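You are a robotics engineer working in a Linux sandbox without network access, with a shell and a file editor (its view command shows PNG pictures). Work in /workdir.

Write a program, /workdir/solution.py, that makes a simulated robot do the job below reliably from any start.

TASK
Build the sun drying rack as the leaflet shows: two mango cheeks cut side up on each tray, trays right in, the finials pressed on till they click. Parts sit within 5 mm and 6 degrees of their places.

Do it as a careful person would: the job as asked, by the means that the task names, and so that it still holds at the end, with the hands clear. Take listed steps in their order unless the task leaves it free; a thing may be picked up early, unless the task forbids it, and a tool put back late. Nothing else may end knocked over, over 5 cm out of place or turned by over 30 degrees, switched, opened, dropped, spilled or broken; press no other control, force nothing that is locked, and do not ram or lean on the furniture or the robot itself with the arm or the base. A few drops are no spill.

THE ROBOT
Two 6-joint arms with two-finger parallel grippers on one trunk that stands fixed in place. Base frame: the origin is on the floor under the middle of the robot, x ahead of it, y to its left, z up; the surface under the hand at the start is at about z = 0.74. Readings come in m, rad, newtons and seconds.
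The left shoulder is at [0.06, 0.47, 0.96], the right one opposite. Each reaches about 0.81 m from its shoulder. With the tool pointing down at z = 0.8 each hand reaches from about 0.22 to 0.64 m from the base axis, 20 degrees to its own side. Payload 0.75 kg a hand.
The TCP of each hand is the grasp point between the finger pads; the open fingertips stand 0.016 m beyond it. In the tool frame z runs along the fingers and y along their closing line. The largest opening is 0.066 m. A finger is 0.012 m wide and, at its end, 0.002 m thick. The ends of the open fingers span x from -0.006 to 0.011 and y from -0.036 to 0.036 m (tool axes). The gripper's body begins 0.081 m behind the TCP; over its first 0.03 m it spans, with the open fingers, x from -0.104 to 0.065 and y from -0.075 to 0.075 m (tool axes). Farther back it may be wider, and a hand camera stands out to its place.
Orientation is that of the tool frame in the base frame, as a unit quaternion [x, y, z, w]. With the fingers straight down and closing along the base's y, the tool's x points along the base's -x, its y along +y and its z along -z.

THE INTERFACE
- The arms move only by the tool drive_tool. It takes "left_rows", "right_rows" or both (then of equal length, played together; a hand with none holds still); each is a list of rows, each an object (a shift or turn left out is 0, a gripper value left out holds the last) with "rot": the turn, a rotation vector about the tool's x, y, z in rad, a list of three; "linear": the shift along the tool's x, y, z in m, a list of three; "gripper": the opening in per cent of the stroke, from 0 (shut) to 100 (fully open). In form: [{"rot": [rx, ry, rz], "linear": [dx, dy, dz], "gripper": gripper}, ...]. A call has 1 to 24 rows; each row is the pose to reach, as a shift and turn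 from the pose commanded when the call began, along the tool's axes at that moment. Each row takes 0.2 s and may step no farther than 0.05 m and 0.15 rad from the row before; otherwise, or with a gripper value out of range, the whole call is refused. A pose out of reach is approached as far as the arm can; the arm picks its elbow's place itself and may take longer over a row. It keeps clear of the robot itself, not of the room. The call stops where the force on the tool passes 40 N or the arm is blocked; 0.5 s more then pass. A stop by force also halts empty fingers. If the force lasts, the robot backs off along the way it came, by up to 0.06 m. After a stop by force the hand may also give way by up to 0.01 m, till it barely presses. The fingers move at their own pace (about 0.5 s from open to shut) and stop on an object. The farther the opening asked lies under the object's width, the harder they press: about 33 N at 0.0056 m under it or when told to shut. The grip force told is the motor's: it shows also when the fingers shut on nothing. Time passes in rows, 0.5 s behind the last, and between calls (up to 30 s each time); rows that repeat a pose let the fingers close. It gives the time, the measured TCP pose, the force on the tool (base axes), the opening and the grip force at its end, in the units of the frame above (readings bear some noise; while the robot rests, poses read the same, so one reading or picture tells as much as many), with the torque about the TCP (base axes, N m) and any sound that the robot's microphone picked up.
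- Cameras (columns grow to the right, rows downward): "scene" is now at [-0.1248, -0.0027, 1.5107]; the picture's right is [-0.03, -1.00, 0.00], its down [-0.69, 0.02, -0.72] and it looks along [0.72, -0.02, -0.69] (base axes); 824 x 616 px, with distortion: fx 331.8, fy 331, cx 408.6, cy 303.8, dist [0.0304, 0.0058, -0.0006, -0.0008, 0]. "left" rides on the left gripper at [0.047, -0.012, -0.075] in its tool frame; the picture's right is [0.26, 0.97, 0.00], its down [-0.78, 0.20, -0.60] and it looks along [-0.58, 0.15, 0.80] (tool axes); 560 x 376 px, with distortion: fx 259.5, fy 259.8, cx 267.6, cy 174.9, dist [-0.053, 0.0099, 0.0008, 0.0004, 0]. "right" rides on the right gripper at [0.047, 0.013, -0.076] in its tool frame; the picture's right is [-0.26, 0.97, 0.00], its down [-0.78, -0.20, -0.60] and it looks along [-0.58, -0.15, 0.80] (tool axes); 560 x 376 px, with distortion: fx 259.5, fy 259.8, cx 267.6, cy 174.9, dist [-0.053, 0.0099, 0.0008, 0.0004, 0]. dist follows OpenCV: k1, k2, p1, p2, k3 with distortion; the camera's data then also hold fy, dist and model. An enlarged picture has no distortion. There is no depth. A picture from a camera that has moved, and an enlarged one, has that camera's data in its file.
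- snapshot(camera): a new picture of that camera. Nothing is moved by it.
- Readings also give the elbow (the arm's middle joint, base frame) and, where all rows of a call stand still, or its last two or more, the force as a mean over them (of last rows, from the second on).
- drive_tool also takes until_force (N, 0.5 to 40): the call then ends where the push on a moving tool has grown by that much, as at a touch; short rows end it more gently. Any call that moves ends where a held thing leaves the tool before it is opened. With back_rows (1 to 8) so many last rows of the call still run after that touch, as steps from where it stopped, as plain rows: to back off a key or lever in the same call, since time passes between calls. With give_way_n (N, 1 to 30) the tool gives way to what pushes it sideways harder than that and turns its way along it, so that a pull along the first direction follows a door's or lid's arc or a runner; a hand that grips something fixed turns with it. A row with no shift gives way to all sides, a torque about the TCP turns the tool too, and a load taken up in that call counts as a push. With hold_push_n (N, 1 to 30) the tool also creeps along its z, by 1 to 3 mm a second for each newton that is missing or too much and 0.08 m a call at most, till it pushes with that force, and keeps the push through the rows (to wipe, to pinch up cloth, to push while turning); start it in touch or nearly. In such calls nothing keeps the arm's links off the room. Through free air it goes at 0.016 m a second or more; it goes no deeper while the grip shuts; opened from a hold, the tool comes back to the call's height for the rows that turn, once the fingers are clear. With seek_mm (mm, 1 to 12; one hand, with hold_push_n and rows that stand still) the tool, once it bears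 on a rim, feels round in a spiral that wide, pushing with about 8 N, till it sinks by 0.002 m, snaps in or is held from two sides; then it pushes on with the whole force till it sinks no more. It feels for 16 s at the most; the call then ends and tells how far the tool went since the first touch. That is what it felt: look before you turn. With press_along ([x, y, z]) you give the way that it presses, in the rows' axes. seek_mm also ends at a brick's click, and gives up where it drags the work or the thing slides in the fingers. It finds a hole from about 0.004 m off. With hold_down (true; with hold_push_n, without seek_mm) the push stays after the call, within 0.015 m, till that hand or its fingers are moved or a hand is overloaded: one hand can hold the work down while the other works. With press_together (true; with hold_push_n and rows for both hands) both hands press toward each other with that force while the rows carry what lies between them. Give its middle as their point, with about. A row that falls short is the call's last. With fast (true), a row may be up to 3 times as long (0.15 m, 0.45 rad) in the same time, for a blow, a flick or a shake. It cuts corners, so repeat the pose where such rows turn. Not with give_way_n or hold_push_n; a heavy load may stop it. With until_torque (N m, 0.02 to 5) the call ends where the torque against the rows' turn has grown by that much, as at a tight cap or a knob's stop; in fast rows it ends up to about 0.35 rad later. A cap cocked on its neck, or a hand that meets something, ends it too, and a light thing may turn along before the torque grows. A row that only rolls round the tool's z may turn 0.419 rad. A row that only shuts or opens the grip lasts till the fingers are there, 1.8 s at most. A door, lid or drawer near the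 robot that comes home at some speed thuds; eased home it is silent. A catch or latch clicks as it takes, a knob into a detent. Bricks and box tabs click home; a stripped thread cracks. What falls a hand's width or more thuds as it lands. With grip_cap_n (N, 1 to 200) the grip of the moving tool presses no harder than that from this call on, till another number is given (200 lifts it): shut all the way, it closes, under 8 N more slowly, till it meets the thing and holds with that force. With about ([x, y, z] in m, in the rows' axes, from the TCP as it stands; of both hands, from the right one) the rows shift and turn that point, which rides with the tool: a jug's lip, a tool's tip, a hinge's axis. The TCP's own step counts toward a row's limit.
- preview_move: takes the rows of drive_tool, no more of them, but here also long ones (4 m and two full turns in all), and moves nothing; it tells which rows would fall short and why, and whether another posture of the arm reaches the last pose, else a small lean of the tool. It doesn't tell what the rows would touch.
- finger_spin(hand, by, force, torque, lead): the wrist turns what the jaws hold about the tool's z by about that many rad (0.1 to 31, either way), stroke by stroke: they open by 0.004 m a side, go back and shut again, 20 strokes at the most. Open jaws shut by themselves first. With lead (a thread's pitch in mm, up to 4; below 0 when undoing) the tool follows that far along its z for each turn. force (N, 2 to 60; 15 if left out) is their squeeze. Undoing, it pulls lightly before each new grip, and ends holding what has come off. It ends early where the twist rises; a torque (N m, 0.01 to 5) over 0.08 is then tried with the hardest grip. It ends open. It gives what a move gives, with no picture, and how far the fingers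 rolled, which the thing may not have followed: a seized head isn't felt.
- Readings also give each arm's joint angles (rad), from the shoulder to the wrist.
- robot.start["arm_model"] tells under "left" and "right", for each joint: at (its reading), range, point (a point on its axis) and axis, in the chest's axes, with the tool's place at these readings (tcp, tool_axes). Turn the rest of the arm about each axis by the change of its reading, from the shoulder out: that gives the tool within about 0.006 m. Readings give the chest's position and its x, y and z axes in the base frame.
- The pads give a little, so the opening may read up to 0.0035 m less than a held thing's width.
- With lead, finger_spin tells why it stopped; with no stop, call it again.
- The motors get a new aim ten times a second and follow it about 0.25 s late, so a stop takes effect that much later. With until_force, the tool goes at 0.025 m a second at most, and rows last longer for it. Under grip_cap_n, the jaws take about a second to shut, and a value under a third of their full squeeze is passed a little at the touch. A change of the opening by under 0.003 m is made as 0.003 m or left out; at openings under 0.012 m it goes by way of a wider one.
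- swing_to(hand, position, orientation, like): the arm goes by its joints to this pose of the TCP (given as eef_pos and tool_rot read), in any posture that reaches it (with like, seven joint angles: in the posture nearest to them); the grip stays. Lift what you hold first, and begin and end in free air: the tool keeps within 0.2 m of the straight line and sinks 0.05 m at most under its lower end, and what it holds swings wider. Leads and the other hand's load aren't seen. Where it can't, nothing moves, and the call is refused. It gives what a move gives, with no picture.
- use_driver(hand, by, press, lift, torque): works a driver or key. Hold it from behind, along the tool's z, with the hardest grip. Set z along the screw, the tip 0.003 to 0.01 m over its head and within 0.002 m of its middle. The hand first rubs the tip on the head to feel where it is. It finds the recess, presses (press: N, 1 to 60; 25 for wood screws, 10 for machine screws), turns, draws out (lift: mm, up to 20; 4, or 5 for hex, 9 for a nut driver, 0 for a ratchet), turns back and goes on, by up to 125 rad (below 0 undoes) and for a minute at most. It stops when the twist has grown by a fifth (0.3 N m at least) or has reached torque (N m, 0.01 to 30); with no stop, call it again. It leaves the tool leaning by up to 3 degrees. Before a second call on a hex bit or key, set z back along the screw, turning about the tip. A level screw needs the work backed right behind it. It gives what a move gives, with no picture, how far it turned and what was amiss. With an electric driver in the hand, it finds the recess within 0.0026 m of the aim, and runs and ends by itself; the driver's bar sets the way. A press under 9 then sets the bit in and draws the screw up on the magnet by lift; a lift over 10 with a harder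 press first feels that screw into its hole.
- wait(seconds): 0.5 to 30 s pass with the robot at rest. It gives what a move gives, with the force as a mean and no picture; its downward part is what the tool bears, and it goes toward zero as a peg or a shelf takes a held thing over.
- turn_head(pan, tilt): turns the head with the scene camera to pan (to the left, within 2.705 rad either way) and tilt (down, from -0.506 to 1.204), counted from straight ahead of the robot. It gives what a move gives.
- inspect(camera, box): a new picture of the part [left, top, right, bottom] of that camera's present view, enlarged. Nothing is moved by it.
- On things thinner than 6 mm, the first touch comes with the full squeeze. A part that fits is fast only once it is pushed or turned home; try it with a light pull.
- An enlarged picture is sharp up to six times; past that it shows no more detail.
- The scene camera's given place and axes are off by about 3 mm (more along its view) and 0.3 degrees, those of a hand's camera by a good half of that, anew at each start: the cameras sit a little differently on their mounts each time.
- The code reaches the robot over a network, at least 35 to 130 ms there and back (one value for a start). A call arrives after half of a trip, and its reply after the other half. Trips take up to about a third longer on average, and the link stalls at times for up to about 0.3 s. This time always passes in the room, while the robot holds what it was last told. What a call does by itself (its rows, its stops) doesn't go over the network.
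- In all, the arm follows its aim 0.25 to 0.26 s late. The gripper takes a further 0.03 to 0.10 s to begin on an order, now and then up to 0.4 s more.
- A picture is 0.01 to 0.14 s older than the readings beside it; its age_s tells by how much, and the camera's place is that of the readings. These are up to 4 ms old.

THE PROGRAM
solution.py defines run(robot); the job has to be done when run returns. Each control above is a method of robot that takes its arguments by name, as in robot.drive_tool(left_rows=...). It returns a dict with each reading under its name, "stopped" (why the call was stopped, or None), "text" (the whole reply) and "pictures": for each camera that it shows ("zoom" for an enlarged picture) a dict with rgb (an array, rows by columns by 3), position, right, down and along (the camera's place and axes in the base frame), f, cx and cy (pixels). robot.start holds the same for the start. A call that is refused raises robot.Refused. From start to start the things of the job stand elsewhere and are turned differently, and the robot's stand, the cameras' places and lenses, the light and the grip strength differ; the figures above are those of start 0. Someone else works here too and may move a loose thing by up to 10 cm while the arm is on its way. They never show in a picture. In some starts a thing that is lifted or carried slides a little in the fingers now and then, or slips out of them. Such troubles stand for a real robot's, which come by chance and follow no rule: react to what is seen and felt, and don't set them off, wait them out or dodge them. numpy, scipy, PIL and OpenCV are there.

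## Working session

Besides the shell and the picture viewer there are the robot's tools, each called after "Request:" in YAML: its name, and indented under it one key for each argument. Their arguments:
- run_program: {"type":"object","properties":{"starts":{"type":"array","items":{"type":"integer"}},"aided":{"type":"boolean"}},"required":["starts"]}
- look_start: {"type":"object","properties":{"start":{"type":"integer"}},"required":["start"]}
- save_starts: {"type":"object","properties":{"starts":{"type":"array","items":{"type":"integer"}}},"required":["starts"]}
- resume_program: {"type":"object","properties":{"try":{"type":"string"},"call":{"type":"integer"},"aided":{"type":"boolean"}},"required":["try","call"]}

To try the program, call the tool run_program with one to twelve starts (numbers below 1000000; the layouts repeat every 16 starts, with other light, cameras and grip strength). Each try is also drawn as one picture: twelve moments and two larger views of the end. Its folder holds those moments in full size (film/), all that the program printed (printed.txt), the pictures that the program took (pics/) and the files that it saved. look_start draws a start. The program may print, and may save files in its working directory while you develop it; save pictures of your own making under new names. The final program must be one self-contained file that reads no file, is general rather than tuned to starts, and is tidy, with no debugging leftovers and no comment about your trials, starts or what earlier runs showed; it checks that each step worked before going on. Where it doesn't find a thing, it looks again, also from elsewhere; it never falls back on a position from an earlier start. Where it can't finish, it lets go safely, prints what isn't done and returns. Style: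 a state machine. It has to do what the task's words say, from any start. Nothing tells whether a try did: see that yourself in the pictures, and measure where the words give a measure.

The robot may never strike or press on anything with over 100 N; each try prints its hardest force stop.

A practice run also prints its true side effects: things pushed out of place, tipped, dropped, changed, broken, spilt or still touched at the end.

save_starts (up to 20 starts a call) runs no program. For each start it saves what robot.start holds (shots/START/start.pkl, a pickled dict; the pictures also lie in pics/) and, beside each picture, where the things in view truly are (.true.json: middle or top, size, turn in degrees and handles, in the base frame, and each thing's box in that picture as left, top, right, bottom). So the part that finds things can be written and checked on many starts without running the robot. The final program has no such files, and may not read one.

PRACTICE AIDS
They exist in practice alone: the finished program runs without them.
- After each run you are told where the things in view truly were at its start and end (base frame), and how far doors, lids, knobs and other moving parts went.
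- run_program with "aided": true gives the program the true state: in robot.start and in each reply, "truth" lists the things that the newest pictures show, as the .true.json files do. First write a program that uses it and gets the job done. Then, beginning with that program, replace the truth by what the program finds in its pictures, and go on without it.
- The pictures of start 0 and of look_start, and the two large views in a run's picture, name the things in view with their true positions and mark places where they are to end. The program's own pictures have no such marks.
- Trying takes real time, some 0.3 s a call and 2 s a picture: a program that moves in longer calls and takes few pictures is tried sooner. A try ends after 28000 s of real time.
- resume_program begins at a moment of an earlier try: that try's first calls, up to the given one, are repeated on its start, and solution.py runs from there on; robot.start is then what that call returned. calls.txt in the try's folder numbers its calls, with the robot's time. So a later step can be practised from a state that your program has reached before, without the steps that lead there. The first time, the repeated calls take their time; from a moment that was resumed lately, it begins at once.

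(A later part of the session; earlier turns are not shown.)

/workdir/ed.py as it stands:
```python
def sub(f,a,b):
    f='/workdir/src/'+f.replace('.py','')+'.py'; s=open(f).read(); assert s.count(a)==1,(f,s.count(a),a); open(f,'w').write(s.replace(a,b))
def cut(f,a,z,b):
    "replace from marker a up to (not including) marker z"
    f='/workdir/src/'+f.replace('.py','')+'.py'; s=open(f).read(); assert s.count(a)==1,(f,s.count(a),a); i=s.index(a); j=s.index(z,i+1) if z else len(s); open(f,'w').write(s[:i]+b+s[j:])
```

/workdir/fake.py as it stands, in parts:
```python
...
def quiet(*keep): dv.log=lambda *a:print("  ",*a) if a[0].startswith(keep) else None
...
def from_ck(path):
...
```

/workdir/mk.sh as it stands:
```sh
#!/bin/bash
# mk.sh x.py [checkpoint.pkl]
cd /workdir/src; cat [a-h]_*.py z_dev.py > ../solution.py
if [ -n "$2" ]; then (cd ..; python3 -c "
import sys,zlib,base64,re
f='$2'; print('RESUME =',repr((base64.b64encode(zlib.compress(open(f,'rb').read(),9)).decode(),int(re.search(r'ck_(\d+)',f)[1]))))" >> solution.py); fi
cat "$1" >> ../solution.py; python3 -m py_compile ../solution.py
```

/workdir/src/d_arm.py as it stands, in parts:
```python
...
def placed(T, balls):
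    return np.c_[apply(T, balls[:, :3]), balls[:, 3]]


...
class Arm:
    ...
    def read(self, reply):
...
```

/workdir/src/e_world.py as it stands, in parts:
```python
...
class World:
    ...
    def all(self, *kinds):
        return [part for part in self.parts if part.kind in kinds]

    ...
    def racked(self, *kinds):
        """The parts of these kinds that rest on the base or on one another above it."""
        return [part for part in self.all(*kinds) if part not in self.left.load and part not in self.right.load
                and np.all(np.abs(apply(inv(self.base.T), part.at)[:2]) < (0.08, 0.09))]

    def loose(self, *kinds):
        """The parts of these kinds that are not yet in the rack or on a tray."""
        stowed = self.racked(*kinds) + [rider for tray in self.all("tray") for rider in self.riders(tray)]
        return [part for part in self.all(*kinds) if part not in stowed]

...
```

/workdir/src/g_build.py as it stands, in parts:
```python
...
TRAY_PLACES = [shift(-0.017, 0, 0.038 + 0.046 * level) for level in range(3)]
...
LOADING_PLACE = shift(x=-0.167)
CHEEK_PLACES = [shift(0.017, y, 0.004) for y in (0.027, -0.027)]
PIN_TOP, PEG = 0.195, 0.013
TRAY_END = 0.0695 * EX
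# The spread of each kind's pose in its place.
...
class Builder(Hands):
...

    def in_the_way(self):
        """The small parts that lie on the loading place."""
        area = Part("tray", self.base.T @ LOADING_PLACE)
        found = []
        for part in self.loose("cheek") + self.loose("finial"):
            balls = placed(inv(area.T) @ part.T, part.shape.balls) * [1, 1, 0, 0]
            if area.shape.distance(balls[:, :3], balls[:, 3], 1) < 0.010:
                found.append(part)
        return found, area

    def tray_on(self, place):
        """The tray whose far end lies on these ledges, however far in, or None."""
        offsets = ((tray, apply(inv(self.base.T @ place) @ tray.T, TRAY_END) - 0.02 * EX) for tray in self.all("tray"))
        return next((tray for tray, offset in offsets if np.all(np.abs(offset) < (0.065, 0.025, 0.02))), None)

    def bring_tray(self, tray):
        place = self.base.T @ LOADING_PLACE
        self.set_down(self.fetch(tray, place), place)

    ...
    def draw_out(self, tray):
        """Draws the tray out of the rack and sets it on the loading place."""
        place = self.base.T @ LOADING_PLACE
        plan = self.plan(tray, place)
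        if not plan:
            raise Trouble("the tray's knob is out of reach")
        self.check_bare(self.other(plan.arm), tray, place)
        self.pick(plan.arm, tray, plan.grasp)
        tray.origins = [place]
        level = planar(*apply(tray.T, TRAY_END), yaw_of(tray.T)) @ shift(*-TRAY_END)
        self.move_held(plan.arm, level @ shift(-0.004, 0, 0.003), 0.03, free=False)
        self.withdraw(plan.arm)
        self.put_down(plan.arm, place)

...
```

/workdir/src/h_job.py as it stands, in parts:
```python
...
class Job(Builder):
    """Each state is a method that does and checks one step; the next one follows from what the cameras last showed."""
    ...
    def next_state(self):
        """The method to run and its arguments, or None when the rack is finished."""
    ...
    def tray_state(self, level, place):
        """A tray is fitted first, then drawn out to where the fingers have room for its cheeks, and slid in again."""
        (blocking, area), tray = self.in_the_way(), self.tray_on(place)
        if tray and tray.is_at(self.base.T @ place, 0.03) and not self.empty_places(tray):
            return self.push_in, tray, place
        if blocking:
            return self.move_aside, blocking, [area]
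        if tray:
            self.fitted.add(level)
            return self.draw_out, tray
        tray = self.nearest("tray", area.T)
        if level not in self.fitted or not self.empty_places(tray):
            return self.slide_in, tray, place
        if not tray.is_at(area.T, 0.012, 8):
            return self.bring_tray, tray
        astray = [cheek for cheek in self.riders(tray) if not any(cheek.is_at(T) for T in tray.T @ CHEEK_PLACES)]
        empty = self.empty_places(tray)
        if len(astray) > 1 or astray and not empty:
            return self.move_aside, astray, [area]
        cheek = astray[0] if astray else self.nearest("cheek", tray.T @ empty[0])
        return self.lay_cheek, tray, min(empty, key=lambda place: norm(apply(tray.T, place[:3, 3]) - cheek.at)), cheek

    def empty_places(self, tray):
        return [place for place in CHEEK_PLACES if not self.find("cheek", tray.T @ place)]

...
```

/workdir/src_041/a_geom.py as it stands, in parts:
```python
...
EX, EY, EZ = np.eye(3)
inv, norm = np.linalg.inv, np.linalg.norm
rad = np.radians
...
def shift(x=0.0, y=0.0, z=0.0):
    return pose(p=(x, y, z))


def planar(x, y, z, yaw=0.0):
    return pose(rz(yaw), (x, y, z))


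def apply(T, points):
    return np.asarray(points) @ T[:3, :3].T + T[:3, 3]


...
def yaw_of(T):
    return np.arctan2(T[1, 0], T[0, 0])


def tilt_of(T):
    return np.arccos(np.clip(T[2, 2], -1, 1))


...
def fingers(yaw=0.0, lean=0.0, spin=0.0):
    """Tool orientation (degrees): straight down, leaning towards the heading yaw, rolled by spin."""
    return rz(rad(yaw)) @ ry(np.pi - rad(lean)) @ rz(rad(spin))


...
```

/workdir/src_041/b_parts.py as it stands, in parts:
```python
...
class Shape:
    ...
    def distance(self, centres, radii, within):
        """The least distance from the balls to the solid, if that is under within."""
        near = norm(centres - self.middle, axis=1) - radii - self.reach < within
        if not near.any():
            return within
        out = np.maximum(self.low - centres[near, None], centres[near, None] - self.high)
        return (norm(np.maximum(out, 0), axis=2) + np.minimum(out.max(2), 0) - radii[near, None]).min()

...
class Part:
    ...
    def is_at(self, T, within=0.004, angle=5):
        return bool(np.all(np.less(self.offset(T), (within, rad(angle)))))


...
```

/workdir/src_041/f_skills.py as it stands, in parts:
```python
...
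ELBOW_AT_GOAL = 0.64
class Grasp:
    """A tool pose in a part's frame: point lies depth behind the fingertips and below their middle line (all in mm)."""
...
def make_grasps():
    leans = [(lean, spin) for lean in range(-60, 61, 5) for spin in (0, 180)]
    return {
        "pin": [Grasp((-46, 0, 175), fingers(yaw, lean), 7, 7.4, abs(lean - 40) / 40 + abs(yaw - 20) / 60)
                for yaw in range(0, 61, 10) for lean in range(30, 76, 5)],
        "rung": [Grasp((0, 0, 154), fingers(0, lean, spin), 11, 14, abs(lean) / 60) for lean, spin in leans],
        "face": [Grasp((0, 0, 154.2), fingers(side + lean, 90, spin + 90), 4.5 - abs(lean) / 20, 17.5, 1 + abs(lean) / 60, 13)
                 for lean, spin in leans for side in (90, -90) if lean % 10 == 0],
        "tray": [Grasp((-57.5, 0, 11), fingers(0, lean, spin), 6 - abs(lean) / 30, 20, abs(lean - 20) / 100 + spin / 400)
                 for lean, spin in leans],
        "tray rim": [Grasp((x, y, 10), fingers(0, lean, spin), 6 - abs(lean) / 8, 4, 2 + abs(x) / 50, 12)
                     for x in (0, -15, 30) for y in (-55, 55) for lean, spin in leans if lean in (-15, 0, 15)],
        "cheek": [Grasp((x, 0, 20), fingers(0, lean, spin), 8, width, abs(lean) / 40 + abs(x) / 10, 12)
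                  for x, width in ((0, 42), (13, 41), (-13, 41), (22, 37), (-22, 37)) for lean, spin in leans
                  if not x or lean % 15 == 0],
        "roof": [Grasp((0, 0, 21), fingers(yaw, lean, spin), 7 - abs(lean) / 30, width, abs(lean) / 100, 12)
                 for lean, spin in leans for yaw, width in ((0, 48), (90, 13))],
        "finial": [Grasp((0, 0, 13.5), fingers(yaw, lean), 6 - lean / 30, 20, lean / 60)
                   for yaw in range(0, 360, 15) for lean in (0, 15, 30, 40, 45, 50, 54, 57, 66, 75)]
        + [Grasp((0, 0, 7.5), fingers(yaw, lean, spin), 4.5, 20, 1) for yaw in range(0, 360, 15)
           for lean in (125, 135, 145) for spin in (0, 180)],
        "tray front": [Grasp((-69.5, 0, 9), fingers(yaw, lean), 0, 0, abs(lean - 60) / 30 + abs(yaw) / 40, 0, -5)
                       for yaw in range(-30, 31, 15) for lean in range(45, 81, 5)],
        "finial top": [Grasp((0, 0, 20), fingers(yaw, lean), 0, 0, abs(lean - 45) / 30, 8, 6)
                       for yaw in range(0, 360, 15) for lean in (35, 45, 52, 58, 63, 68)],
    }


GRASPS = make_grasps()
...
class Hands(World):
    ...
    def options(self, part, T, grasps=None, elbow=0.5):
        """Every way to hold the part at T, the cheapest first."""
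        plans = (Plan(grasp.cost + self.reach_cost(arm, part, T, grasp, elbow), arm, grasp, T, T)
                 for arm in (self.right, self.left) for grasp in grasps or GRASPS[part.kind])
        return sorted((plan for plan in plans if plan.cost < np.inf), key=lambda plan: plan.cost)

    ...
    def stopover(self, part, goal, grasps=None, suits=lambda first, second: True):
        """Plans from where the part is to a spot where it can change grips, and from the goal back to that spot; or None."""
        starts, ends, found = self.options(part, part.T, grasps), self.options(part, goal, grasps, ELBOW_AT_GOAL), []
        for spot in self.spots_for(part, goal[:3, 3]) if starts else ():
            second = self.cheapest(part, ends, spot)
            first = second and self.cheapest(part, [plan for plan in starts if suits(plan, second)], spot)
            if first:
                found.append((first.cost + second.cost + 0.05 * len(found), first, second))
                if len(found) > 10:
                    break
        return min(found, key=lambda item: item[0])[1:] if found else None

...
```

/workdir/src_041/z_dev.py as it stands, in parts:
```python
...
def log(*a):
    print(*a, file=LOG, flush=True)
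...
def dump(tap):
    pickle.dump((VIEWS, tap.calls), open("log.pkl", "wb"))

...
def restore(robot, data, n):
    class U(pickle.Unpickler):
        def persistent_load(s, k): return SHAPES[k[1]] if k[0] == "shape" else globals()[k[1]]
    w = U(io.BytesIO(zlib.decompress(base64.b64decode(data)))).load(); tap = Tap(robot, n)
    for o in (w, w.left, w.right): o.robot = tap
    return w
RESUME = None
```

View /workdir/pics/a.png

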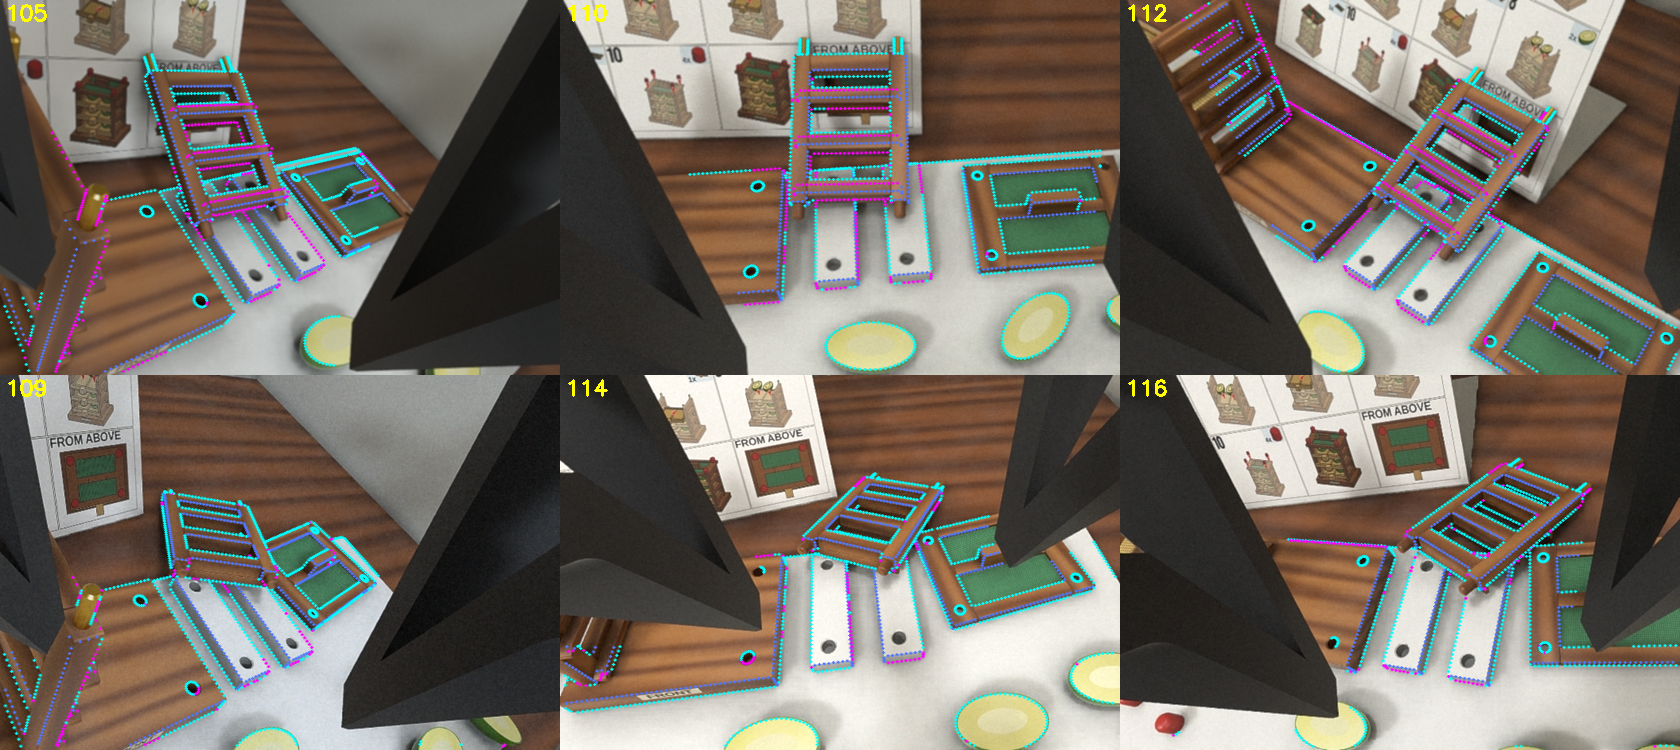

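```bash
cd /workdir && cp -r src src_043 && cat ed.py && cat > /tmp/e1.py <<'EOF'
import sys; sys.path.insert(0,'/workdir')
from ed import *
sub('f_skills.py','''        "tray": [Grasp((-57.5''','''        "low rung": [Grasp((0, 0, z), fingers(side + lean, 90, spin + 90), 4.5 - abs(lean) / 20, 16, 3 + abs(lean) / 60, 12)
                     for z in (73.5, 27.5) for lean, spin in leans for side in (90, -90) if lean % 15 == 0],
        "tray": [Grasp((-57.5''')
sub('f_skills.py','''        starts, ends, found = self.options(part, part.T, grasps), self.options(part, goal, grasps, ELBOW_AT_GOAL), []
''','''        starts, ends, found = self.options(part, part.T, grasps), self.options(part, goal, grasps, ELBOW_AT_GOAL), []
        if part.kind == "ladder" and part.fallen:
            starts += self.options(part, part.T, GRASPS["low rung"])
''')
cut('g_build.py','    def tray_on(self, place):','    def bring_tray','''    def tray_on(self, place):
        """The tray that lies on these ledges, however far in, or that leans into the rack; or None."""
        for tray in self.all("tray"):
            x, y, z = apply(inv(self.base.T @ place) @ tray.T, TRAY_END)
            if abs(x - 0.02) < 0.065 and abs(y) < 0.025 and (abs(z) < 0.02 or tilt_of(tray.T) > rad(8)):
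                return tray

''')
sub('g_build.py','''        level = planar(*apply(tray.T, TRAY_END), yaw_of(tray.T)) @ shift(*-TRAY_END)
''','''        pivot = min(TRAY_END, TRAY_END * self.short_of_ledges(tray) / TRAY_END[0], key=norm)
        level = planar(*apply(tray.T, pivot), yaw_of(tray.T)) @ shift(*-pivot)
''')
EOF
grep -n "def cut" -A8 ed.py; cat t35.py t45.py t21.py
```

```text
def sub(f,a,b):
    f='/workdir/src/'+f.replace('.py','')+'.py'; s=open(f).read(); assert s.count(a)==1,(f,s.count(a),a); open(f,'w').write(s.replace(a,b))
def cut(f,a,z,b):
    "replace from marker a up to (not including) marker z"
    f='/workdir/src/'+f.replace('.py','')+'.py'; s=open(f).read(); assert s.count(a)==1,(f,s.count(a),a); i=s.index(a); j=s.index(z,i+1) if z else len(s); open(f,'w').write(s[:i]+b+s[j:])
3:def cut(f,a,z,b):
4-    "replace from marker a up to (not including) marker z"
5-    f='/workdir/src/'+f.replace('.py','')+'.py'; s=open(f).read(); assert s.count(a)==1,(f,s.count(a),a); i=s.index(a); j=s.index(z,i+1) if z else len(s); open(f,'w').write(s[:i]+b+s[j:])
exec(open('fake.py').read())
quiet('TROUBLE')
rng=np.random.default_rng(int(sys.argv[1]))
def fallen(w,l):
    while 1:
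        b=w.base.at; foot=(rng.uniform(b[0]-.06 if rng.random()<.6 else b[0]-.17,b[0]+.02),rng.uniform(b[1]-.22,b[1]+.03))
        yaw=rng.normal(0,.25) if rng.random()<.7 else rng.uniform(-np.pi,np.pi)
        T=planar(*foot,MAT_Z,yaw)@pose(rx(rng.choice([1,-1])*np.pi/2))
        w.parts.remove(l); T=w.resting('ladder',T); pts=apply(T,l.shape.points)
        ok=w.gap(np.c_[pts,0*pts[:,0]],w.all('mat','base','cheek','finial','tray','roof','holder'))>0 and pts[:,0].min()>.27
        w.parts.append(l)
        if ok: return T
def scene(k):
    st=int(rng.integers(16)); w=world(st); a,b=w.all('ladder'); second=k%2
    if second: a.T=w.base.T@LADDER_PLACES[0]
    l=b if second else a; l.T=fallen(w,l); return st,w,l,second
if __name__=='__main__':
  for k in range(int(sys.argv[2])):
    st,w,l,second=scene(k); t=time.time()
    ps=[w.plan(l,w.base.T@P) for P in LADDER_PLACES[second:]]
    up=l.T[:3,2]; extra=''
    if not ps[0]:
        try: f,g=w.stopover(l,w.base.T@LADDER_PLACES[second]); extra=f'via {f.arm.hand} {g.arm.hand} {f.cost+g.cost:.1f}'
        except Trouble: extra='NONE %s'%[len(w.free_places(l,30,l.at,(),A)) for A in ATTITUDES['ladder']]
    print(st,second,'top at',(apply(l.T,.154*EZ)-w.base.at).round(2),'head',round(np.degrees(np.arctan2(up[1],up[0]))),'ledges','up' if l.T[2,1]<0 else 'down','n',len(w.options(l,l.T)),[p and (p.arm.hand,round(p.cost,1)) for p in ps],extra,round(time.time()-t),flush=True)
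exec(open('fake.py').read())
for f in sorted(glob.glob('runs/04[12]_start*/log.txt')):
    d=f.split('/')[1]; V,C=load_run(d)
    for inj in [int(l.split()[1]) for l in open(f) if l.startswith('TROUBLE') and 'tray slipped' in l]:
        ck=[f for f in sorted(glob.glob(f'runs/{d}/ck_*_search.pkl')) if int(f.split('_')[-2])>=inj][0]; n=int(ck.split('_')[-2])
        w=from_ck(ck); views=[load_view(d,e) for e in [e for e in V if e['n']>n][:4]]
        tray=[p for p in w.lost if p.kind=='tray'][0]
        if norm((tray.at-w.base.at)[:2])>.17: continue
        sh=[]; dv.log=lambda *a:sh.append(a[-1]) if 'guess' in a[0] else print('   ',*a) if a[0].startswith(('TROUBLE','pick')) else None
        p=w.confirm(views,'tray',w.leaning_poses(views),FALLEN)
        print(d,inj,mm(inv(w.base.T)@tray.T)[:3],np.array(sh),p and mm(inv(w.base.T)@p.T))
        if p and d[-3:] in('121','124'):
            w.lost=[]; a,*args=w.next_state(); print(a.__name__); a(*args); print(w.next_state()[0].__name__)
exec(open('fake.py').read())
quiet('TROUBLE','  way')
for st in map(int,sys.argv[1:]):
    w=world(st); t=time.time(); out=[]
    oc,orl=w.close_on,w.release
    def close_on(arm,part,grasp): out.append(f' {part.kind[0]}{arm.hand[0].upper()}{arm.q[2]:.2f}'); oc(arm,part,grasp)
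    def release(arm,T,*a): out.append(f'>{arm.q[2]:.2f}'); orl(arm,T,*a)
    w.close_on,w.release=close_on,release
    try: w.run()
    except Trouble as e: print(e)
    print(st,w.robot.n,round(time.time()-t),''.join(out))
```

```bash
cd /workdir && cat > /tmp/e1.py <<'EOF'
import sys; sys.path.insert(0,'/workdir')
from ed import *
sub('f_skills.py','''        "tray": [Grasp((-57.5''','''        "low rung": [Grasp((0, 0, z), fingers(side + lean, 90, spin + 90), 4.5 - abs(lean) / 20, 16, 3 + abs(lean) / 60, 12)
                     for z in (73.5, 27.5) for lean, spin in leans for side in (90, -90) if lean % 15 == 0],
        "tray": [Grasp((-57.5''')
sub('f_skills.py','''        starts, ends, found = self.options(part, part.T, grasps), self.options(part, goal, grasps, ELBOW_AT_GOAL), []
''','''        starts, ends, found = self.options(part, part.T, grasps), self.options(part, goal, grasps, ELBOW_AT_GOAL), []
        if part.kind == "ladder" and part.fallen:
            starts += self.options(part, part.T, GRASPS["low rung"])
''')
cut('g_build.py','    def in_the_way(self):','    def bring_tray','''    def in_the_way(self, area, tray):
        """The parts other than the tray that lie on the area."""
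        found = []
        for part in self.loose("cheek", "finial", "tray", "roof"):
            balls = placed(inv(area.T) @ part.T, part.shape.balls) * [1, 1, 0, 0]
            if part is not tray and area.shape.distance(balls[:, :3], balls[:, 3], 1) < 0.010:
                found.append(part)
        return found

    def tray_on(self, place):
        """The tray that lies on these ledges, however far in, or that leans into the rack; or None."""
        for tray in self.all("tray"):
            x, y, z = apply(inv(self.base.T @ place) @ tray.T, TRAY_END)
            if abs(x - 0.02) < 0.065 and abs(y) < 0.025 and (abs(z) < 0.02 or tilt_of(tray.T) > rad(8)):
                return tray

    def spare_trays(self):
        return [tray for tray in self.all("tray") if not any(tray.is_at(T, 0.03) for T in self.base.T @ TRAY_PLACES)]

''')
sub('g_build.py','''        level = planar(*apply(tray.T, TRAY_END), yaw_of(tray.T)) @ shift(*-TRAY_END)
''','''        slope, *_, x = (inv(self.base.T) @ tray.T)[0]
        pivot = min((LEDGE_FRONT - x) / max(slope, 0.2), TRAY_END[0]) * EX
        level = planar(*apply(tray.T, pivot), yaw_of(tray.T)) @ shift(*-pivot)
''')
sub('g_build.py','''"""Draws the tray out of the rack and sets it on the loading place."""''','''"""Draws the tray out of the rack, levelled about the front of the ledges, and sets it on the loading place."""''')
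sub('g_build.py','PIN_TOP, PEG = 0.195, 0.013\n','PIN_TOP, PEG, LEDGE_FRONT = 0.195, 0.013, -0.048\n')
cut('h_job.py','        (blocking, area), tray = self.in_the_way()','        if level not in self.fitted or','''        area, inside = Part("tray", self.base.T @ LOADING_PLACE), self.tray_on(place)
        tray = inside or min(self.spare_trays(), key=lambda tray: norm(tray.at - area.at))
        if tray.is_at(self.base.T @ place, 0.03):
            self.fitted.add(level)
            if not self.empty_places(tray):
                return self.push_in, tray, place
        if self.in_the_way(area, tray):
            return self.move_aside, self.in_the_way(area, tray), [area]
        if inside:
            return self.draw_out, tray
''')
EOF
python3 /tmp/e1.py && sed -n 1,30p dv.py && grep -n "def search" -A32 src/c_vision.py; nproc
```

```text
import pickle,json,sys,time,glob
for f in ('a_geom','b_parts','c_vision','d_arm','e_world','f_skills','g_build','h_job'): exec(open(f'/workdir/src/{f}.py').read())
np.set_printoptions(precision=3,suppress=True,linewidth=170)
log=print; checkpoint=lambda *a:None
def mm(T):
    v=untwist(T); return np.r_[v[:3]*1e3,np.degrees(v[3:])].round(1)
def campose(p):
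    U,_,V=np.linalg.svd(np.c_[p['right'],p['down'],p['along']]); return pose(U@V,p['position'])
def overlay(v,scene,k=2,rot=True,used=None):
    im=cv2.resize(v.rgb,None,fx=k,fy=k,interpolation=cv2.INTER_CUBIC)
    e=Edges(v,used or scene,scene,2)
    hit=(e.merit*(np.abs(e.offsets)<1)).max(1)
    for (a,b),h,c in zip((e.uv+.5)*k-.5,hit,e.crease): cv2.circle(im,(int(a*16),int(b*16)),14,(80,120,255) if c else (0,255,255) if h>.15 else (255,0,255),-1,cv2.LINE_AA,4)
    return np.ascontiguousarray(np.rot90(im,2)) if rot else im
def sheet(ims,cols,path='/workdir/pics/a.png'):
    h=max(i.shape[0] for i in ims); w=max(i.shape[1] for i in ims); S=np.zeros((h*-(-len(ims)//cols),w*cols,3),np.uint8)
    for k,i in enumerate(ims): S[k//cols*h:,k%cols*w:][:i.shape[0],:i.shape[1]]=i
    cv2.imwrite(path,S[...,::-1])
def true_scene(st):
    th=json.load(open(f'/workdir/shots/{st%16}/pics/000_scene.true.json'))['things']
    a=sorted([t['centre'] for t in th if t['name']=='ladder side'],key=lambda c:-c[1])[0]
    b=(a[0]-.005,a[1]+.140); sc=[Part('base',planar(*b,MAT_Z)),Part('mat',planar(*b,MAT_Z))]
    for y in(.005,-.060): sc+=[Part('ladder',planar(a[0],a[1]+y,.75)),Part('holder',planar(a[0],a[1]+y,MAT_Z))]
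    for t in th:
        n=t['name'].split()[-1]
        if n!='side': sc.append(Part(n,planar(*t['centre'][:2],MAT_Z,rad(t['yaw']+90))))
    return sc

import zlib,os
def load_run(d):
135:    def search(self, view, along, normal, colour, reach):
136-        if not len(self.uv):
137-            return np.zeros((0, 4)), np.zeros((0, 4))
138-        steps = np.arange(-np.ceil(reach) - 2.5, np.ceil(reach) + 2.6, 0.5)
139-        line = self.uv[:, None] + steps[:, None] * normal[:, None]
140-        light = sum(cv2.remap(view.light, (line + s * along[:, None]).astype(np.float32), None, cv2.INTER_LINEAR,
141-                              borderMode=cv2.BORDER_REPLICATE) for s in (-1.5, 0, 1.5)) / 3
142-        profile = view.colours(light)
143-        change = light[:, 5:-3] - light[:, 3:-5]
144-        change = np.sqrt(change.mean(2) ** 2 + 4 * change.var(2))
145-        before, here, after = change[:, :-2], change[:, 1:-1], change[:, 2:]
146-        alike = like(colour[:, None], profile)
147-        inner, outer = alike[:, 1:-9], alike[:, 9:-1]
148-        plain = ~colour.any(1)
149-        inner[plain] = 0.5 * (norm(profile[plain, 1:-9, 1:], axis=2) < 0.12)
150-        outer[plain] = 0.5 * (norm(profile[plain, 9:-1, 1:], axis=2) < 0.12)
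151-        strength = np.clip(here / light[:, 5:-5].mean(2) / 0.1 - 0.2, 0, 1) * (here >= before) * (here > after)
152-        merit = strength * inner * np.where(self.crease[:, None], 0.15 * outer, 1 - 0.7 * outer)
153-        offsets = steps[5:-5] + 0.25 * (before - after) / np.minimum(before - 2 * here + after, -1e-6)
154-        best = np.argsort(-merit, 1)[:, :4]
155-        return np.take_along_axis(offsets, best, 1), np.take_along_axis(merit, best, 1)
156-
157-    def motion(self, T):
158-        """How the points move across their edges, in pixels, as a body at T is twisted."""
159-        slope = self.slope @ T[:3, :3]
160-        return np.c_[slope, np.cross(apply(inv(T), self.points), slope)]
161-
162-
163-def fit(views, scene, free, camera=(0.0015, 0.005), reach=6, used=None, shared=0, borne=lambda part: (), anchors=None):
164-    """Moves the cameras and the free parts till the parts' edges lie on the pictures' edges.
165-
166-    free maps each part to the spread of its pose's six twists, camera gives each camera's spread in place and angle
167-    round its anchor (where it is, if there are none), shared the covariance that the cameras have in common;
--
255:def search(views, kind, most):
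256-    """The likeliest poses of a large part, best first, from its pattern of colour seen from above."""
257-    turns, layers = PATTERNS[kind]
258-    u, v = np.meshgrid(*[np.arange(-60, 61) * MAP_STEP * 1000] * 2, indexing="ij")
259-    scores = np.zeros((len(turns), *MAP_SIZE), np.float32)
260-    for colour, z, patches, border in layers:
261-        picture = overhead(views, colour, MAT_Z + z / 1000)
262-        for score, yaw in zip(scores, rad(turns)):
263-            x, y = u * np.cos(yaw) + v * np.sin(yaw), v * np.cos(yaw) - u * np.sin(yaw)
264-            away = np.min([np.max([a - x, x - b, c - y, y - d], 0) for a, b, c, d in patches], 0)
265-            inside, around = away < 0, (away > 1) & (away < border)
266-            score += cv2.filter2D(picture, -1, inside / inside.sum() - around / around.sum()) / len(layers)
267-    best, which = np.max(scores, 0), np.argmax(scores, 0)
268-    found = []
269-    for _ in range(most):
270-        i, j = np.unravel_index(best.argmax(), best.shape)
271-        if best[i, j] > 0.12:
272-            found.append(planar(*(MAP_CORNER + np.array([i, j]) * MAP_STEP), MAT_Z, rad(turns[which[i, j]])))
273-        cv2.circle(best, (int(j), int(i)), int(0.08 / MAP_STEP), -1, -1)
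274-    return found
275-
276-
277-def votes(views, images, points):
278-    """For each point, the sum of its values in the views' images, and the number of views that see it."""
279-    total, count = np.zeros(len(points)), np.zeros(len(points))
280-    for view, image in zip(views, images):
281-        shown = view.sees(points)
282-        column, row = np.round(view.project(points[shown])).astype(int).T
283-        total[shown] += image[row, column]
284-        count += shown
285-    return total, count
286-
287-
2
```

```bash
cd /workdir && cat > t46.py <<'EOF'
exec(open('fake.py').read())
quiet('TROUBLE','pick','  way')
for ck in sys.argv[2:]:
    w=from_ck(glob.glob(f'runs/{ck}*')[0]); w.trouble=None; w.rack_in_doubt=False; print('==',ck)
    if 'recover' in glob.glob(f'runs/{ck}*')[0]: w.lost=[]
    for _ in range(int(sys.argv[1])):
        t=time.time()
        try:
            a,*args=w.next_state(); print(a.__name__,[getattr(x,'kind','') for x in args],round(time.time()-t)); a(*args)
        except Trouble as e: print('FAIL',e); break
EOF
ls runs/043_start147 | grep ck_ | head -12;  (timeout 500 python3 t46.py 3 043_start141/ck_0291 043_start147/ck_0112_recover > o1.txt 2>&1 & timeout 500 python3 t46.py 3 043_start148/ck_0116_recover > o2.txt 2>&1; wait); cat o1.txt o2.txt
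```

```text
ck_0000_survey.pkl
ck_0054_stand_ladder.pkl
ck_0080_stand_ladder.pkl
ck_0091_recover.pkl
ck_0092_check_rack.pkl
ck_0102_search.pkl
ck_0112_check_rack.pkl
ck_0112_recover.pkl
ck_0122_search.pkl
ck_0132_check_rack.pkl
ck_0132_recover.pkl
ck_0142_search.pkl
== 043_start141/ck_0291
draw_out ['tray'] 0
   pick tray right grasp [-58.3   0.   21.7   0.  165.    0. ]
lay_cheek ['tray', '', 'cheek'] 0
   pick cheek right grasp [ -2.  -0.  28. 180.   0.   0.]
lay_cheek ['tray', '', 'cheek'] 0
   pick cheek right grasp [ -2.  -0.  28. 180.   0.   0.]
== 043_start147/ck_0112_recover
move ['ladder', ''] 1
   pick ladder right grasp [-2.  11.5 73.5 90.   0.   0. ]
stand_ladder ['ladder', ''] 0
   pick ladder right grasp [ -2.   11.5 154.2  90.    0.    0. ]
move_aside ['', ''] 0
   pick finial left grasp [  2.    0.   23.5   0.  180.    0. ]
== 043_start148/ck_0116_recover
move ['ladder', ''] 1
   pick ladder right grasp [  -8.3   11.1   27.5  -41.8  100.8 -100.8]
stand_ladder ['ladder', ''] 0
   pick ladder right grasp [ -2.   11.5 154.2  90.    0.    0. ]
move_aside ['', ''] 0
   pick cheek right grasp [  -0.6   -0.    28.2 -179.3   -0.    15.7]
```

```bash
cd /workdir && cat src/x5.py src/z_dev.py src/x11.py; (timeout 560 python3 t21.py 0 1 2 3 4 5 6 7 > o1.txt 2>&1 & timeout 560 python3 t21.py 8 9 10 11 12 13 14 15 > o2.txt 2>&1; wait); cat o1.txt o2.txt | cut -c1-330
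```

```text
def run(robot):
    w = restore(robot, *RESUME) if RESUME else Job(Tap(robot)); tap = w.robot
    for k, v in dict(rounds=1, presses=Counter(), trouble=None, lost=[], home=set(vars(w).get("clicked", ())), pressed=set(vars(w).get("clicked", ())), rack_in_doubt=False, rack_checked=False).items(): vars(w).setdefault(k, v)
    for a in (w.left, w.right): vars(a).setdefault("sounds", []); vars(a).setdefault("origins", []); vars(a).setdefault("grasp", GRASPS["finial"][0])
    try:
        w.run()
    except Exception as e:
        print("ended by", repr(e)); log(traceback.format_exc())
    dump(tap)
# ---- development only
import pickle, time, zlib, base64, io, traceback
LOG, VIEWS, T0 = open("log.txt", "w"), [], time.time()
np.set_printoptions(precision=3, suppress=True, linewidth=200)
def log(*a):
    print(*a, file=LOG, flush=True)
def mm(T):
    v = untwist(T); return f"[{' '.join(f'{x*1e3:.1f}' for x in v[:3])} | {' '.join(f'{x:.1f}' for x in np.degrees(v[3:]))}]"
class Tap:
    def __init__(s, robot, first=0):
        s.robot, s.start, s.n, s.calls, s.Refused = robot, robot.start, first, [], robot.Refused
    def __getattr__(s, name):
        def call(**kw):
            r = getattr(s.robot, name)(**kw); s.n += 1
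            s.calls.append((s.n, name, kw, {k: v for k, v in r.items() if k != "pictures"}))
            extra = [x for x in r["text"].split("\n") if not x.startswith(("left_", "right_", "chest", "head", "t:")) and "joints allow" not in x and "stops so far" not in x]
            if extra and name == "drive_tool": log("   #", s.n, r.get("t"), extra)
            return r
        return call
_picture = World.picture
def picture(self, arm, around=None):
    v = _picture(self, arm, around)
    v.entry = dict(n=self.robot.n, hand=arm.hand, q=v.q, T=v.T, model=v.T, white=v.white, scene=None, cover=zlib.compress(v.covered.tobytes()),
                   lens=dict(f=v.focal[0], fy=v.focal[1], cx=v.centre[0] + .5, cy=v.centre[1] + .5, dist=v.distortion))
    VIEWS.append(v.entry); return v
World.picture = picture
_fit = fit
def fit(views, scene, free, *a, **k):
    r = _fit(views, scene, free, *a, **k)
    for v in views: v.entry.update(scene=[(p.kind, p.T.copy()) for p in scene], T=v.T, white=v.white)
    return r
def dump(tap):
    pickle.dump((VIEWS, tap.calls), open("log.pkl", "wb"))

def checkpoint(w, name):
    robots = [(o, o.robot) for o in (w, w.left, w.right)]
    tap = w.robot
    for o, _ in robots: o.robot = None
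    class P(pickle.Pickler):
        def persistent_id(s, o):
            if isinstance(o, Shape): return ("shape", [k for k in SHAPES if SHAPES[k] is o][0])
            if isinstance(o, type) and o.__name__ in globals() and globals()[o.__name__] is o: return ("class", o.__name__)
    b = io.BytesIO(); P(b).dump(w)
    for o, r in robots: o.robot = r
    import resource; log("   rss", resource.getrusage(resource.RUSAGE_SELF).ru_maxrss // 1024) if name == "check_rack" else 0
    open(f"ck_{tap.n:04d}_{name}.pkl", "wb").write(b.getvalue()); log("== checkpoint", tap.n, name, "t", max(w.right.reply["t"], w.left.reply["t"]), round(time.time() - T0))
def restore(robot, data, n):
    class U(pickle.Unpickler):
        def persistent_load(s, k): return SHAPES[k[1]] if k[0] == "shape" else globals()[k[1]]
    w = U(io.BytesIO(zlib.decompress(base64.b64decode(data)))).load(); tap = Tap(robot, n)
    for o in (w, w.left, w.right): o.robot = tap
    return w
RESUME = None
# ---- fault injection: one ladder drop, then stop when both ladders stand
_close, _command = Hands.close_on, Arm.command
PICKS = [0]
def close_on(self, arm, part, grasp):
    _close(self, arm, part, grasp); PICKS[0] += 1
    arm.fuse = RNG.uniform(0.05, 0.17) if PICKS[0] == WHICH else None
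def command(self, aims, opening=None, **options):
    if self.held and getattr(self, "fuse", None):
        last = self.aim
        for k, aim in enumerate(aims):
            self.fuse -= norm(aim[:3, 3] - last[:3, 3]); last = aim
            if self.fuse <= 0:
                self.fuse = None
                if k: _command(self, aims[:k])
                fallen, self.load = list(self.load), {}
                log("INJECT", self.robot.n, fallen[0].kind, len(fallen), mm(fallen[0].T))
                _command(self, aims[k:k + 2], self.width + 0.007)
                _command(self, [self.aim], 0.0)
                self.goal = self.q
                raise Trouble(f"the {fallen[0].kind} slipped (injected)", *fallen)
    return _command(self, aims, opening, **options)
Hands.close_on, Arm.command = close_on, command
Job.tray_state = lambda *a: None
def run(robot):
    global RNG, WHICH
    RNG = np.random.default_rng(int(robot.start["pictures"]["left"]["rgb"].sum())); WHICH = RNG.choice([1, 1, 2, 2, 3])
    w = Job(Tap(robot)); tap = w.robot
    try:
        w.run()
    except Exception as e:
        print("ended by", repr(e)); log(traceback.format_exc())
    dump(tap)
The rack is built.
0 418 19  lR1.78>0.88 lR0.99 lR1.52>0.93 cR1.23>1.32 fL1.33>1.45 fL1.16>1.21 tL1.70>0.86 tR0.87>1.43 cR1.32>1.01 cR1.66>0.81 tR1.43>0.87 tL2.33>1.08 tR1.43>0.83 tR0.83>1.43 cR1.65>1.01 cR1.97>0.81 tR1.43>0.83 tL2.15>0.88 tR0.86>1.46 cR2.16>1.10 cR1.73>0.81 tR1.46>0.86 rR1.09>1.31 rR2.08>0.84 fR0.96>0.94 fL2.17>0.90 fR1.05>1.21 f
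     way left 0.014
     way left 0.014
     way right 0.009
     way right 0.009
     way right 0.009
     way right 0.009
     way right 0.009
The rack is built.
1 366 19  lR1.80>0.89 lR0.63>0.75 cR1.37>1.46 tL1.72>0.87 tR0.95>1.46 cR1.53>1.24 cR1.94>0.88 tR1.46>0.95 tL2.59>0.71 tR0.90>1.46 cR1.96>1.24 cR2.22>0.88 tR1.46>0.90 tL2.28>1.02 tR0.81>1.46 cR2.11>1.30 cR2.40>0.88 tR1.46>0.81 rR1.25>0.92 fR0.98>0.89 fL2.42>1.02 fR1.03>1.58 fL2.04>0.87
The rack is built.
2 380 16  lR1.78>0.88 lR0.95 lR1.58>0.95 cR1.23>1.44 tL1.70>0.86 tR0.87>1.43 cR1.44>1.01 cR1.86>0.81 tR1.43>0.87 tL2.33>1.08 tR1.43>0.83 tR0.83>1.43 cR1.66>1.01 cR1.98>0.81 tR1.43>0.83 tL2.15>0.88 tR0.86>1.46 cR1.91>1.10 cR2.20>0.81 tR1.46>0.86 rR1.00>0.73 fR1.19>0.94 fL2.24>0.90 fR0.93>1.46 fL2.20>0.89
     way left 0.014
     way left 0.009
     way right 0.009
     way right 0.009
     way right 0.009
     way left 0.004
     way right 0.009
     way right 0.009
The rack is built.
3 399 20  lR1.94>1.21 lR0.97>0.96 cR1.83>1.90 fL0.93>1.21 tL1.41>0.92 tR1.70>1.25 tR1.25>1.70 cR1.90>1.48 cR1.83>1.21 tR1.70>1.25 tL2.43>0.92 tR1.70>1.21 tR1.21>1.70 cR2.32>1.48 cR2.08>1.21 tR1.70>1.21 tL2.25>0.71 tR1.14>1.70 cR2.44>1.54 cR2.13>1.21 tR1.70>1.14 rR1.58>0.88 fR1.13>1.04 fL2.25>0.90 fR0.82>1.25 fR1.08>0.97
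     way left 0.014
     way left 0.009
     way right 0.009
     way right 0.009
     way right 0.009
     way left 0.004
     way right 0.009
     way right 0.009
The rack is built.
4 389 20  lR1.94>1.21 lR0.97>0.96 cR1.71>1.56 tL1.41>0.92 tR1.70>1.25 tR1.25>1.70 cR1.70>1.48 cR2.08>1.21 tR1.70>1.25 tL2.43>0.92 tR1.70>1.21 tR1.21>1.70 cR2.05>1.48 cR2.32>1.21 tR1.70>1.21 tL2.25>0.71 tR1.14>1.70 cR2.06>1.54 cR2.52>1.27 tR1.70>1.14 rR1.31>0.88 fR1.06>1.04 fL2.24>0.90 fR1.02>1.59 fR1.06>1.05
The rack is built.
5 458 40  lR1.65>0.93 lR0.92 lR0.93>0.88 fL0.85>1.12 tL1.32>0.87 tR1.43>1.50 tR1.55>0.91 tR0.92>1.55 cR1.72>1.02 cR1.51>0.88 tR1.55>0.91 tL2.33>0.84 tR1.11>1.50 tR1.55>0.87 tR0.87>1.55 cR1.63>1.02 cR1.91>0.88 tR1.55>0.87 tL1.76>0.84 tR1.11>1.50 tR1.59>0.92 tR0.92>1.59 cR2.13>1.10 cR1.72>0.88 tR1.59>0.92 rR0.87>1.68 rR2.21>0.89 f
The rack is built.
6 370 19  lR1.78>0.88 lR0.84 lR1.10>0.93 fL0.91>1.08 tL1.70>0.86 tR0.87>1.43 cR1.68>1.01 cR1.35>0.81 tR1.43>0.87 tL1.73>0.84 tR0.83>1.43 cR1.76>1.01 cR2.29>0.81 tR1.43>0.83 tL2.15>0.88 tR0.86>1.46 cR1.91>1.10 cR2.38>0.78 tR1.46>0.86 rR1.16>0.84 fR1.04>0.94 fL2.38>0.90 fR1.20>1.21 fL2.04>0.89
The rack is built.
7 382 19  lR1.78>0.88 lR0.95 lR1.10>0.95 fL0.97>1.05 tL1.70>0.86 tR0.87>1.43 cR1.33>1.08 cR1.66>0.81 tR1.43>0.87 tL2.33>1.08 tR1.43>0.83 tR0.83>1.43 cR1.76>1.01 cR1.98>0.81 tR1.43>0.83 tL2.15>0.88 tR0.86>1.46 cR1.91>1.10 cR2.20>0.81 tR1.46>0.86 rR1.19>0.73 fR1.31>0.94 fL2.11>0.90 fR0.90>1.21 fL2.08>0.89
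The rack is built.
8 382 18  lR1.78>0.88 lR0.99 lR1.73>0.93 cR1.30>1.57 tL1.70>0.86 tR0.87>1.43 cR1.57>1.01 cR1.35>0.81 tR1.43>0.87 tL2.33>1.08 tR1.43>0.83 tR0.83>1.43 cR2.11>1.01 cR1.69>0.81 tR1.43>0.83 tL2.15>0.88 tR0.86>1.46 cR1.91>1.10 cR2.20>0.81 tR1.46>0.86 rR2.04>0.84 fR1.38>0.94 fL2.24>0.90 fR1.02>1.21 fL2.25>0.89
The rack is built.
9 380 17  lR1.78>0.88 lR0.84 lR0.99>0.93 cR1.31>1.57 tL1.70>0.86 tR0.87>1.43 cR1.57>1.01 cR1.35>0.81 tR1.43>0.87 tL2.33>1.08 tR1.43>0.83 tR0.83>1.43 cR1.95>1.01 cR1.69>0.81 tR1.43>0.83 tL2.15>0.88 tR0.86>1.46 cR2.31>1.08 cR1.89>0.81 tR1.46>0.86 rR2.04>0.84 fR1.19>0.94 fL2.38>0.90 fR0.83>1.21 fL1.97>0.89
The rack is built.
10 403 16  lR1.77>1.00 lR0.88 lR1.42>0.98 cR1.55>1.68 tL1.26>0.80 tR1.63>1.10 tR1.10>1.63 cR1.69>1.28 cR1.72>1.06 tR1.63>1.10 tL2.34>0.80 tR1.63>1.06 tR1.06>1.63 cR1.85>1.28 cR2.15>0.98 tR1.63>1.06 tL1.77>0.80 tR1.63>0.99 tR0.99>1.63 cR1.95>1.36 cR2.25>0.98 tR1.63>0.99 rR1.62>0.89 fR1.28>0.86 fL2.12>0.87 fR1.06>1.38 fL2.16>1.02
The rack is built.
11 399 18  lR1.78>0.88 lR0.99 lR1.57>0.93 fL0.86>1.05 tL1.70>0.86 tR0.87>1.43 cR1.26>1.01 cR1.66>0.81 tR1.43>0.87 tL2.33>1.08 tR1.43>0.83 tR0.83>1.43 cR1.76>1.01 cR1.98>0.81 tR1.43>0.83 tL2.15>0.88 tR0.86>1.46 cR1.91>1.10 cR2.47>0.88 tR1.46>0.86 rR0.92>1.33 rR2.08>0.84 fR1.04>0.94 fL2.44>0.90 fR0.81>1.06 fL1.97>0.89
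The rack is built.
12 385 18  lR1.78>0.88 lR0.99 lR2.06>0.93 cR1.15>1.53 tL1.70>0.86 tR0.87>1.43 cR1.53>1.01 cR1.72>0.88 tR1.43>0.87 tL2.33>1.08 tR1.43>0.83 tR0.83>1.43 cR1.76>1.01 cR1.98>0.81 tR1.43>0.83 tL2.15>0.88 tR0.86>1.46 cR1.91>1.10 cR2.20>0.81 tR1.46>0.86 rR2.04>0.84 fR1.19>0.94 fL2.23>0.90 fL1.91>0.84 fL2.18>0.89
     way left 0.014
     way left 0.009
     way right 0.009
     way right 0.009
     way right 0.009
     way left 0.009
     way right 0.009
     way right 0.009
     way right 0.009
The rack is built.
13 411 24  lR1.94>1.21 lR0.97>0.96 cR1.87>1.96 fL1.11>1.36 tL1.41>0.92 tR1.70>1.25 tR1.25>1.70 cR1.64>1.48 cR1.94>1.21 tR1.70>1.25 tL2.43>0.92 tR1.70>1.21 tR1.21>1.70 cR2.05>1.48 cR2.32>1.21 tR1.70>1.21 tL0.76>0.78 tR1.70>1.14 tR1.14>1.70 cR2.12>1.54 cR2.44>1.21 tR1.70>1.14 rR1.06>0.88 fR0.95>1.04 fL2.34>0.90 fR0.89>1.20 fL2.05>
     way left 0.014
     way left 0.004
     way right 0.009
     way right 0.009
     way left 0.004
     way right 0.009
     way right 0.009
The rack is built.
14 380 20  lR1.94>1.21 lR0.97>0.96 cR1.76>1.92 tL1.41>0.92 tR1.70>1.25 tR1.25>1.70 cR1.70>1.48 cR2.05>1.21 tR1.70>1.25 tL1.54>0.76 tR1.21>1.70 cR2.05>1.48 cR2.32>1.21 tR1.70>1.21 tL2.25>0.71 tR1.14>1.70 cR2.15>1.54 cR2.44>1.21 tR1.70>1.14 rR1.40>0.95 fR1.51>1.18 fL2.29>0.90 fR1.06>1.59 fR0.93>1.05
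     way left 0.014
     way left 0.009
     way right 0.009
     way right 0.009
     way right 0.009
     way left 0.004
     way right 0.009
     way right 0.009
The rack is built.
15 388 22  lR1.94>1.21 lR0.97>0.96 cR1.57>1.70 tL1.41>0.92 tR1.70>1.25 tR1.25>1.70 cR1.70>1.48 cR2.08>1.21 tR1.70>1.25 tL2.43>0.92 tR1.70>1.21 tR1.21>1.70 cR2.05>1.48 cR2.32>1.21 tR1.70>1.21 tL2.25>0.71 tR1.14>1.70 cR2.15>1.54 cR2.44>1.21 tR1.70>1.14 rR1.73>0.95 fR1.48>1.17 fL2.43>0.90 fR1.19>1.59 fL2.04>0.95
```

```bash
cd /workdir && diff -r src_043 src | head -90
cat > src/x13.py <<'EOF'
# ---- resume and stop after the first tray
_tray_state = Job.tray_state
Job.tray_state = lambda self, level, place: None if level >= STOP_LEVEL else _tray_state(self, level, place)
def run(robot):
    global STOP_LEVEL
    w = restore(robot, *RESUME); tap = w.robot
    STOP_LEVEL = int(len(w.racked("ladder")) == 2)
    try:
        w.run()
    except Exception as e:
        print("ended by", repr(e)); log(traceback.format_exc())
    dump(tap)
EOF
./mk.sh x13.py runs/043_start147/ck_0112_recover.pkl; sed -n 108,114p runs/043_start147/calls.txt | cut -c1-150
```

```text
diff -r src_043/f_skills.py src/f_skills.py
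28a29,30
>         "low rung": [Grasp((0, 0, z), fingers(side + lean, 90, spin + 90), 4.5 - abs(lean) / 20, 16, 3 + abs(lean) / 60, 12)
>                      for z in (73.5, 27.5) for lean, spin in leans for side in (90, -90) if lean % 15 == 0],
142a145,146
>         if part.kind == "ladder" and part.fallen:
>             starts += self.options(part, part.T, GRASPS["low rung"])
diff -r src_043/g_build.py src/g_build.py
12c12
< PIN_TOP, PEG = 0.195, 0.013
---
> PIN_TOP, PEG, LEDGE_FRONT = 0.195, 0.013, -0.048
139,141c139,140
<     def in_the_way(self):
<         """The small parts that lie on the loading place."""
<         area = Part("tray", self.base.T @ LOADING_PLACE)
---
>     def in_the_way(self, area, tray):
>         """The parts other than the tray that lie on the area."""
143c142
<         for part in self.loose("cheek") + self.loose("finial"):
---
>         for part in self.loose("cheek", "finial", "tray", "roof"):
145c144
<             if area.shape.distance(balls[:, :3], balls[:, 3], 1) < 0.010:
---
>             if part is not tray and area.shape.distance(balls[:, :3], balls[:, 3], 1) < 0.010:
147c146
<         return found, area
---
>         return found
150,152c149,156
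<         """The tray whose far end lies on these ledges, however far in, or None."""
<         offsets = ((tray, apply(inv(self.base.T @ place) @ tray.T, TRAY_END) - 0.02 * EX) for tray in self.all("tray"))
<         return next((tray for tray, offset in offsets if np.all(np.abs(offset) < (0.065, 0.025, 0.02))), None)
---
>         """The tray that lies on these ledges, however far in, or that leans into the rack; or None."""
>         for tray in self.all("tray"):
>             x, y, z = apply(inv(self.base.T @ place) @ tray.T, TRAY_END)
>             if abs(x - 0.02) < 0.065 and abs(y) < 0.025 and (abs(z) < 0.02 or tilt_of(tray.T) > rad(8)):
>                 return tray
> 
>     def spare_trays(self):
>         return [tray for tray in self.all("tray") if not any(tray.is_at(T, 0.03) for T in self.base.T @ TRAY_PLACES)]
193c197
<         """Draws the tray out of the rack and sets it on the loading place."""
---
>         """Draws the tray out of the rack, levelled about the front of the ledges, and sets it on the loading place."""
201c205,207
<         level = planar(*apply(tray.T, TRAY_END), yaw_of(tray.T)) @ shift(*-TRAY_END)
---
>         slope, *_, x = (inv(self.base.T) @ tray.T)[0]
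>         pivot = min((LEDGE_FRONT - x) / max(slope, 0.2), TRAY_END[0]) * EX
>         level = planar(*apply(tray.T, pivot), yaw_of(tray.T)) @ shift(*-pivot)
diff -r src_043/h_job.py src/h_job.py
65,70c65,67
<         (blocking, area), tray = self.in_the_way(), self.tray_on(place)
<         if tray and tray.is_at(self.base.T @ place, 0.03) and not self.empty_places(tray):
<             return self.push_in, tray, place
<         if blocking:
<             return self.move_aside, blocking, [area]
<         if tray:
---
>         area, inside = Part("tray", self.base.T @ LOADING_PLACE), self.tray_on(place)
>         tray = inside or min(self.spare_trays(), key=lambda tray: norm(tray.at - area.at))
>         if tray.is_at(self.base.T @ place, 0.03):
71a69,73
>             if not self.empty_places(tray):
>                 return self.push_in, tray, place
>         if self.in_the_way(area, tray):
>             return self.move_aside, self.in_the_way(area, tray), [area]
>         if inside:
73d74
<         tray = self.nearest("tray", area.T)
108 207.9 s drive_tool
109 210.3 s drive_tool
110 210.4 s inspect
111 212.9 s drive_tool
112 213.0 s inspect
113 218.3 s drive_tool
114 222.3 s drive_tool
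```

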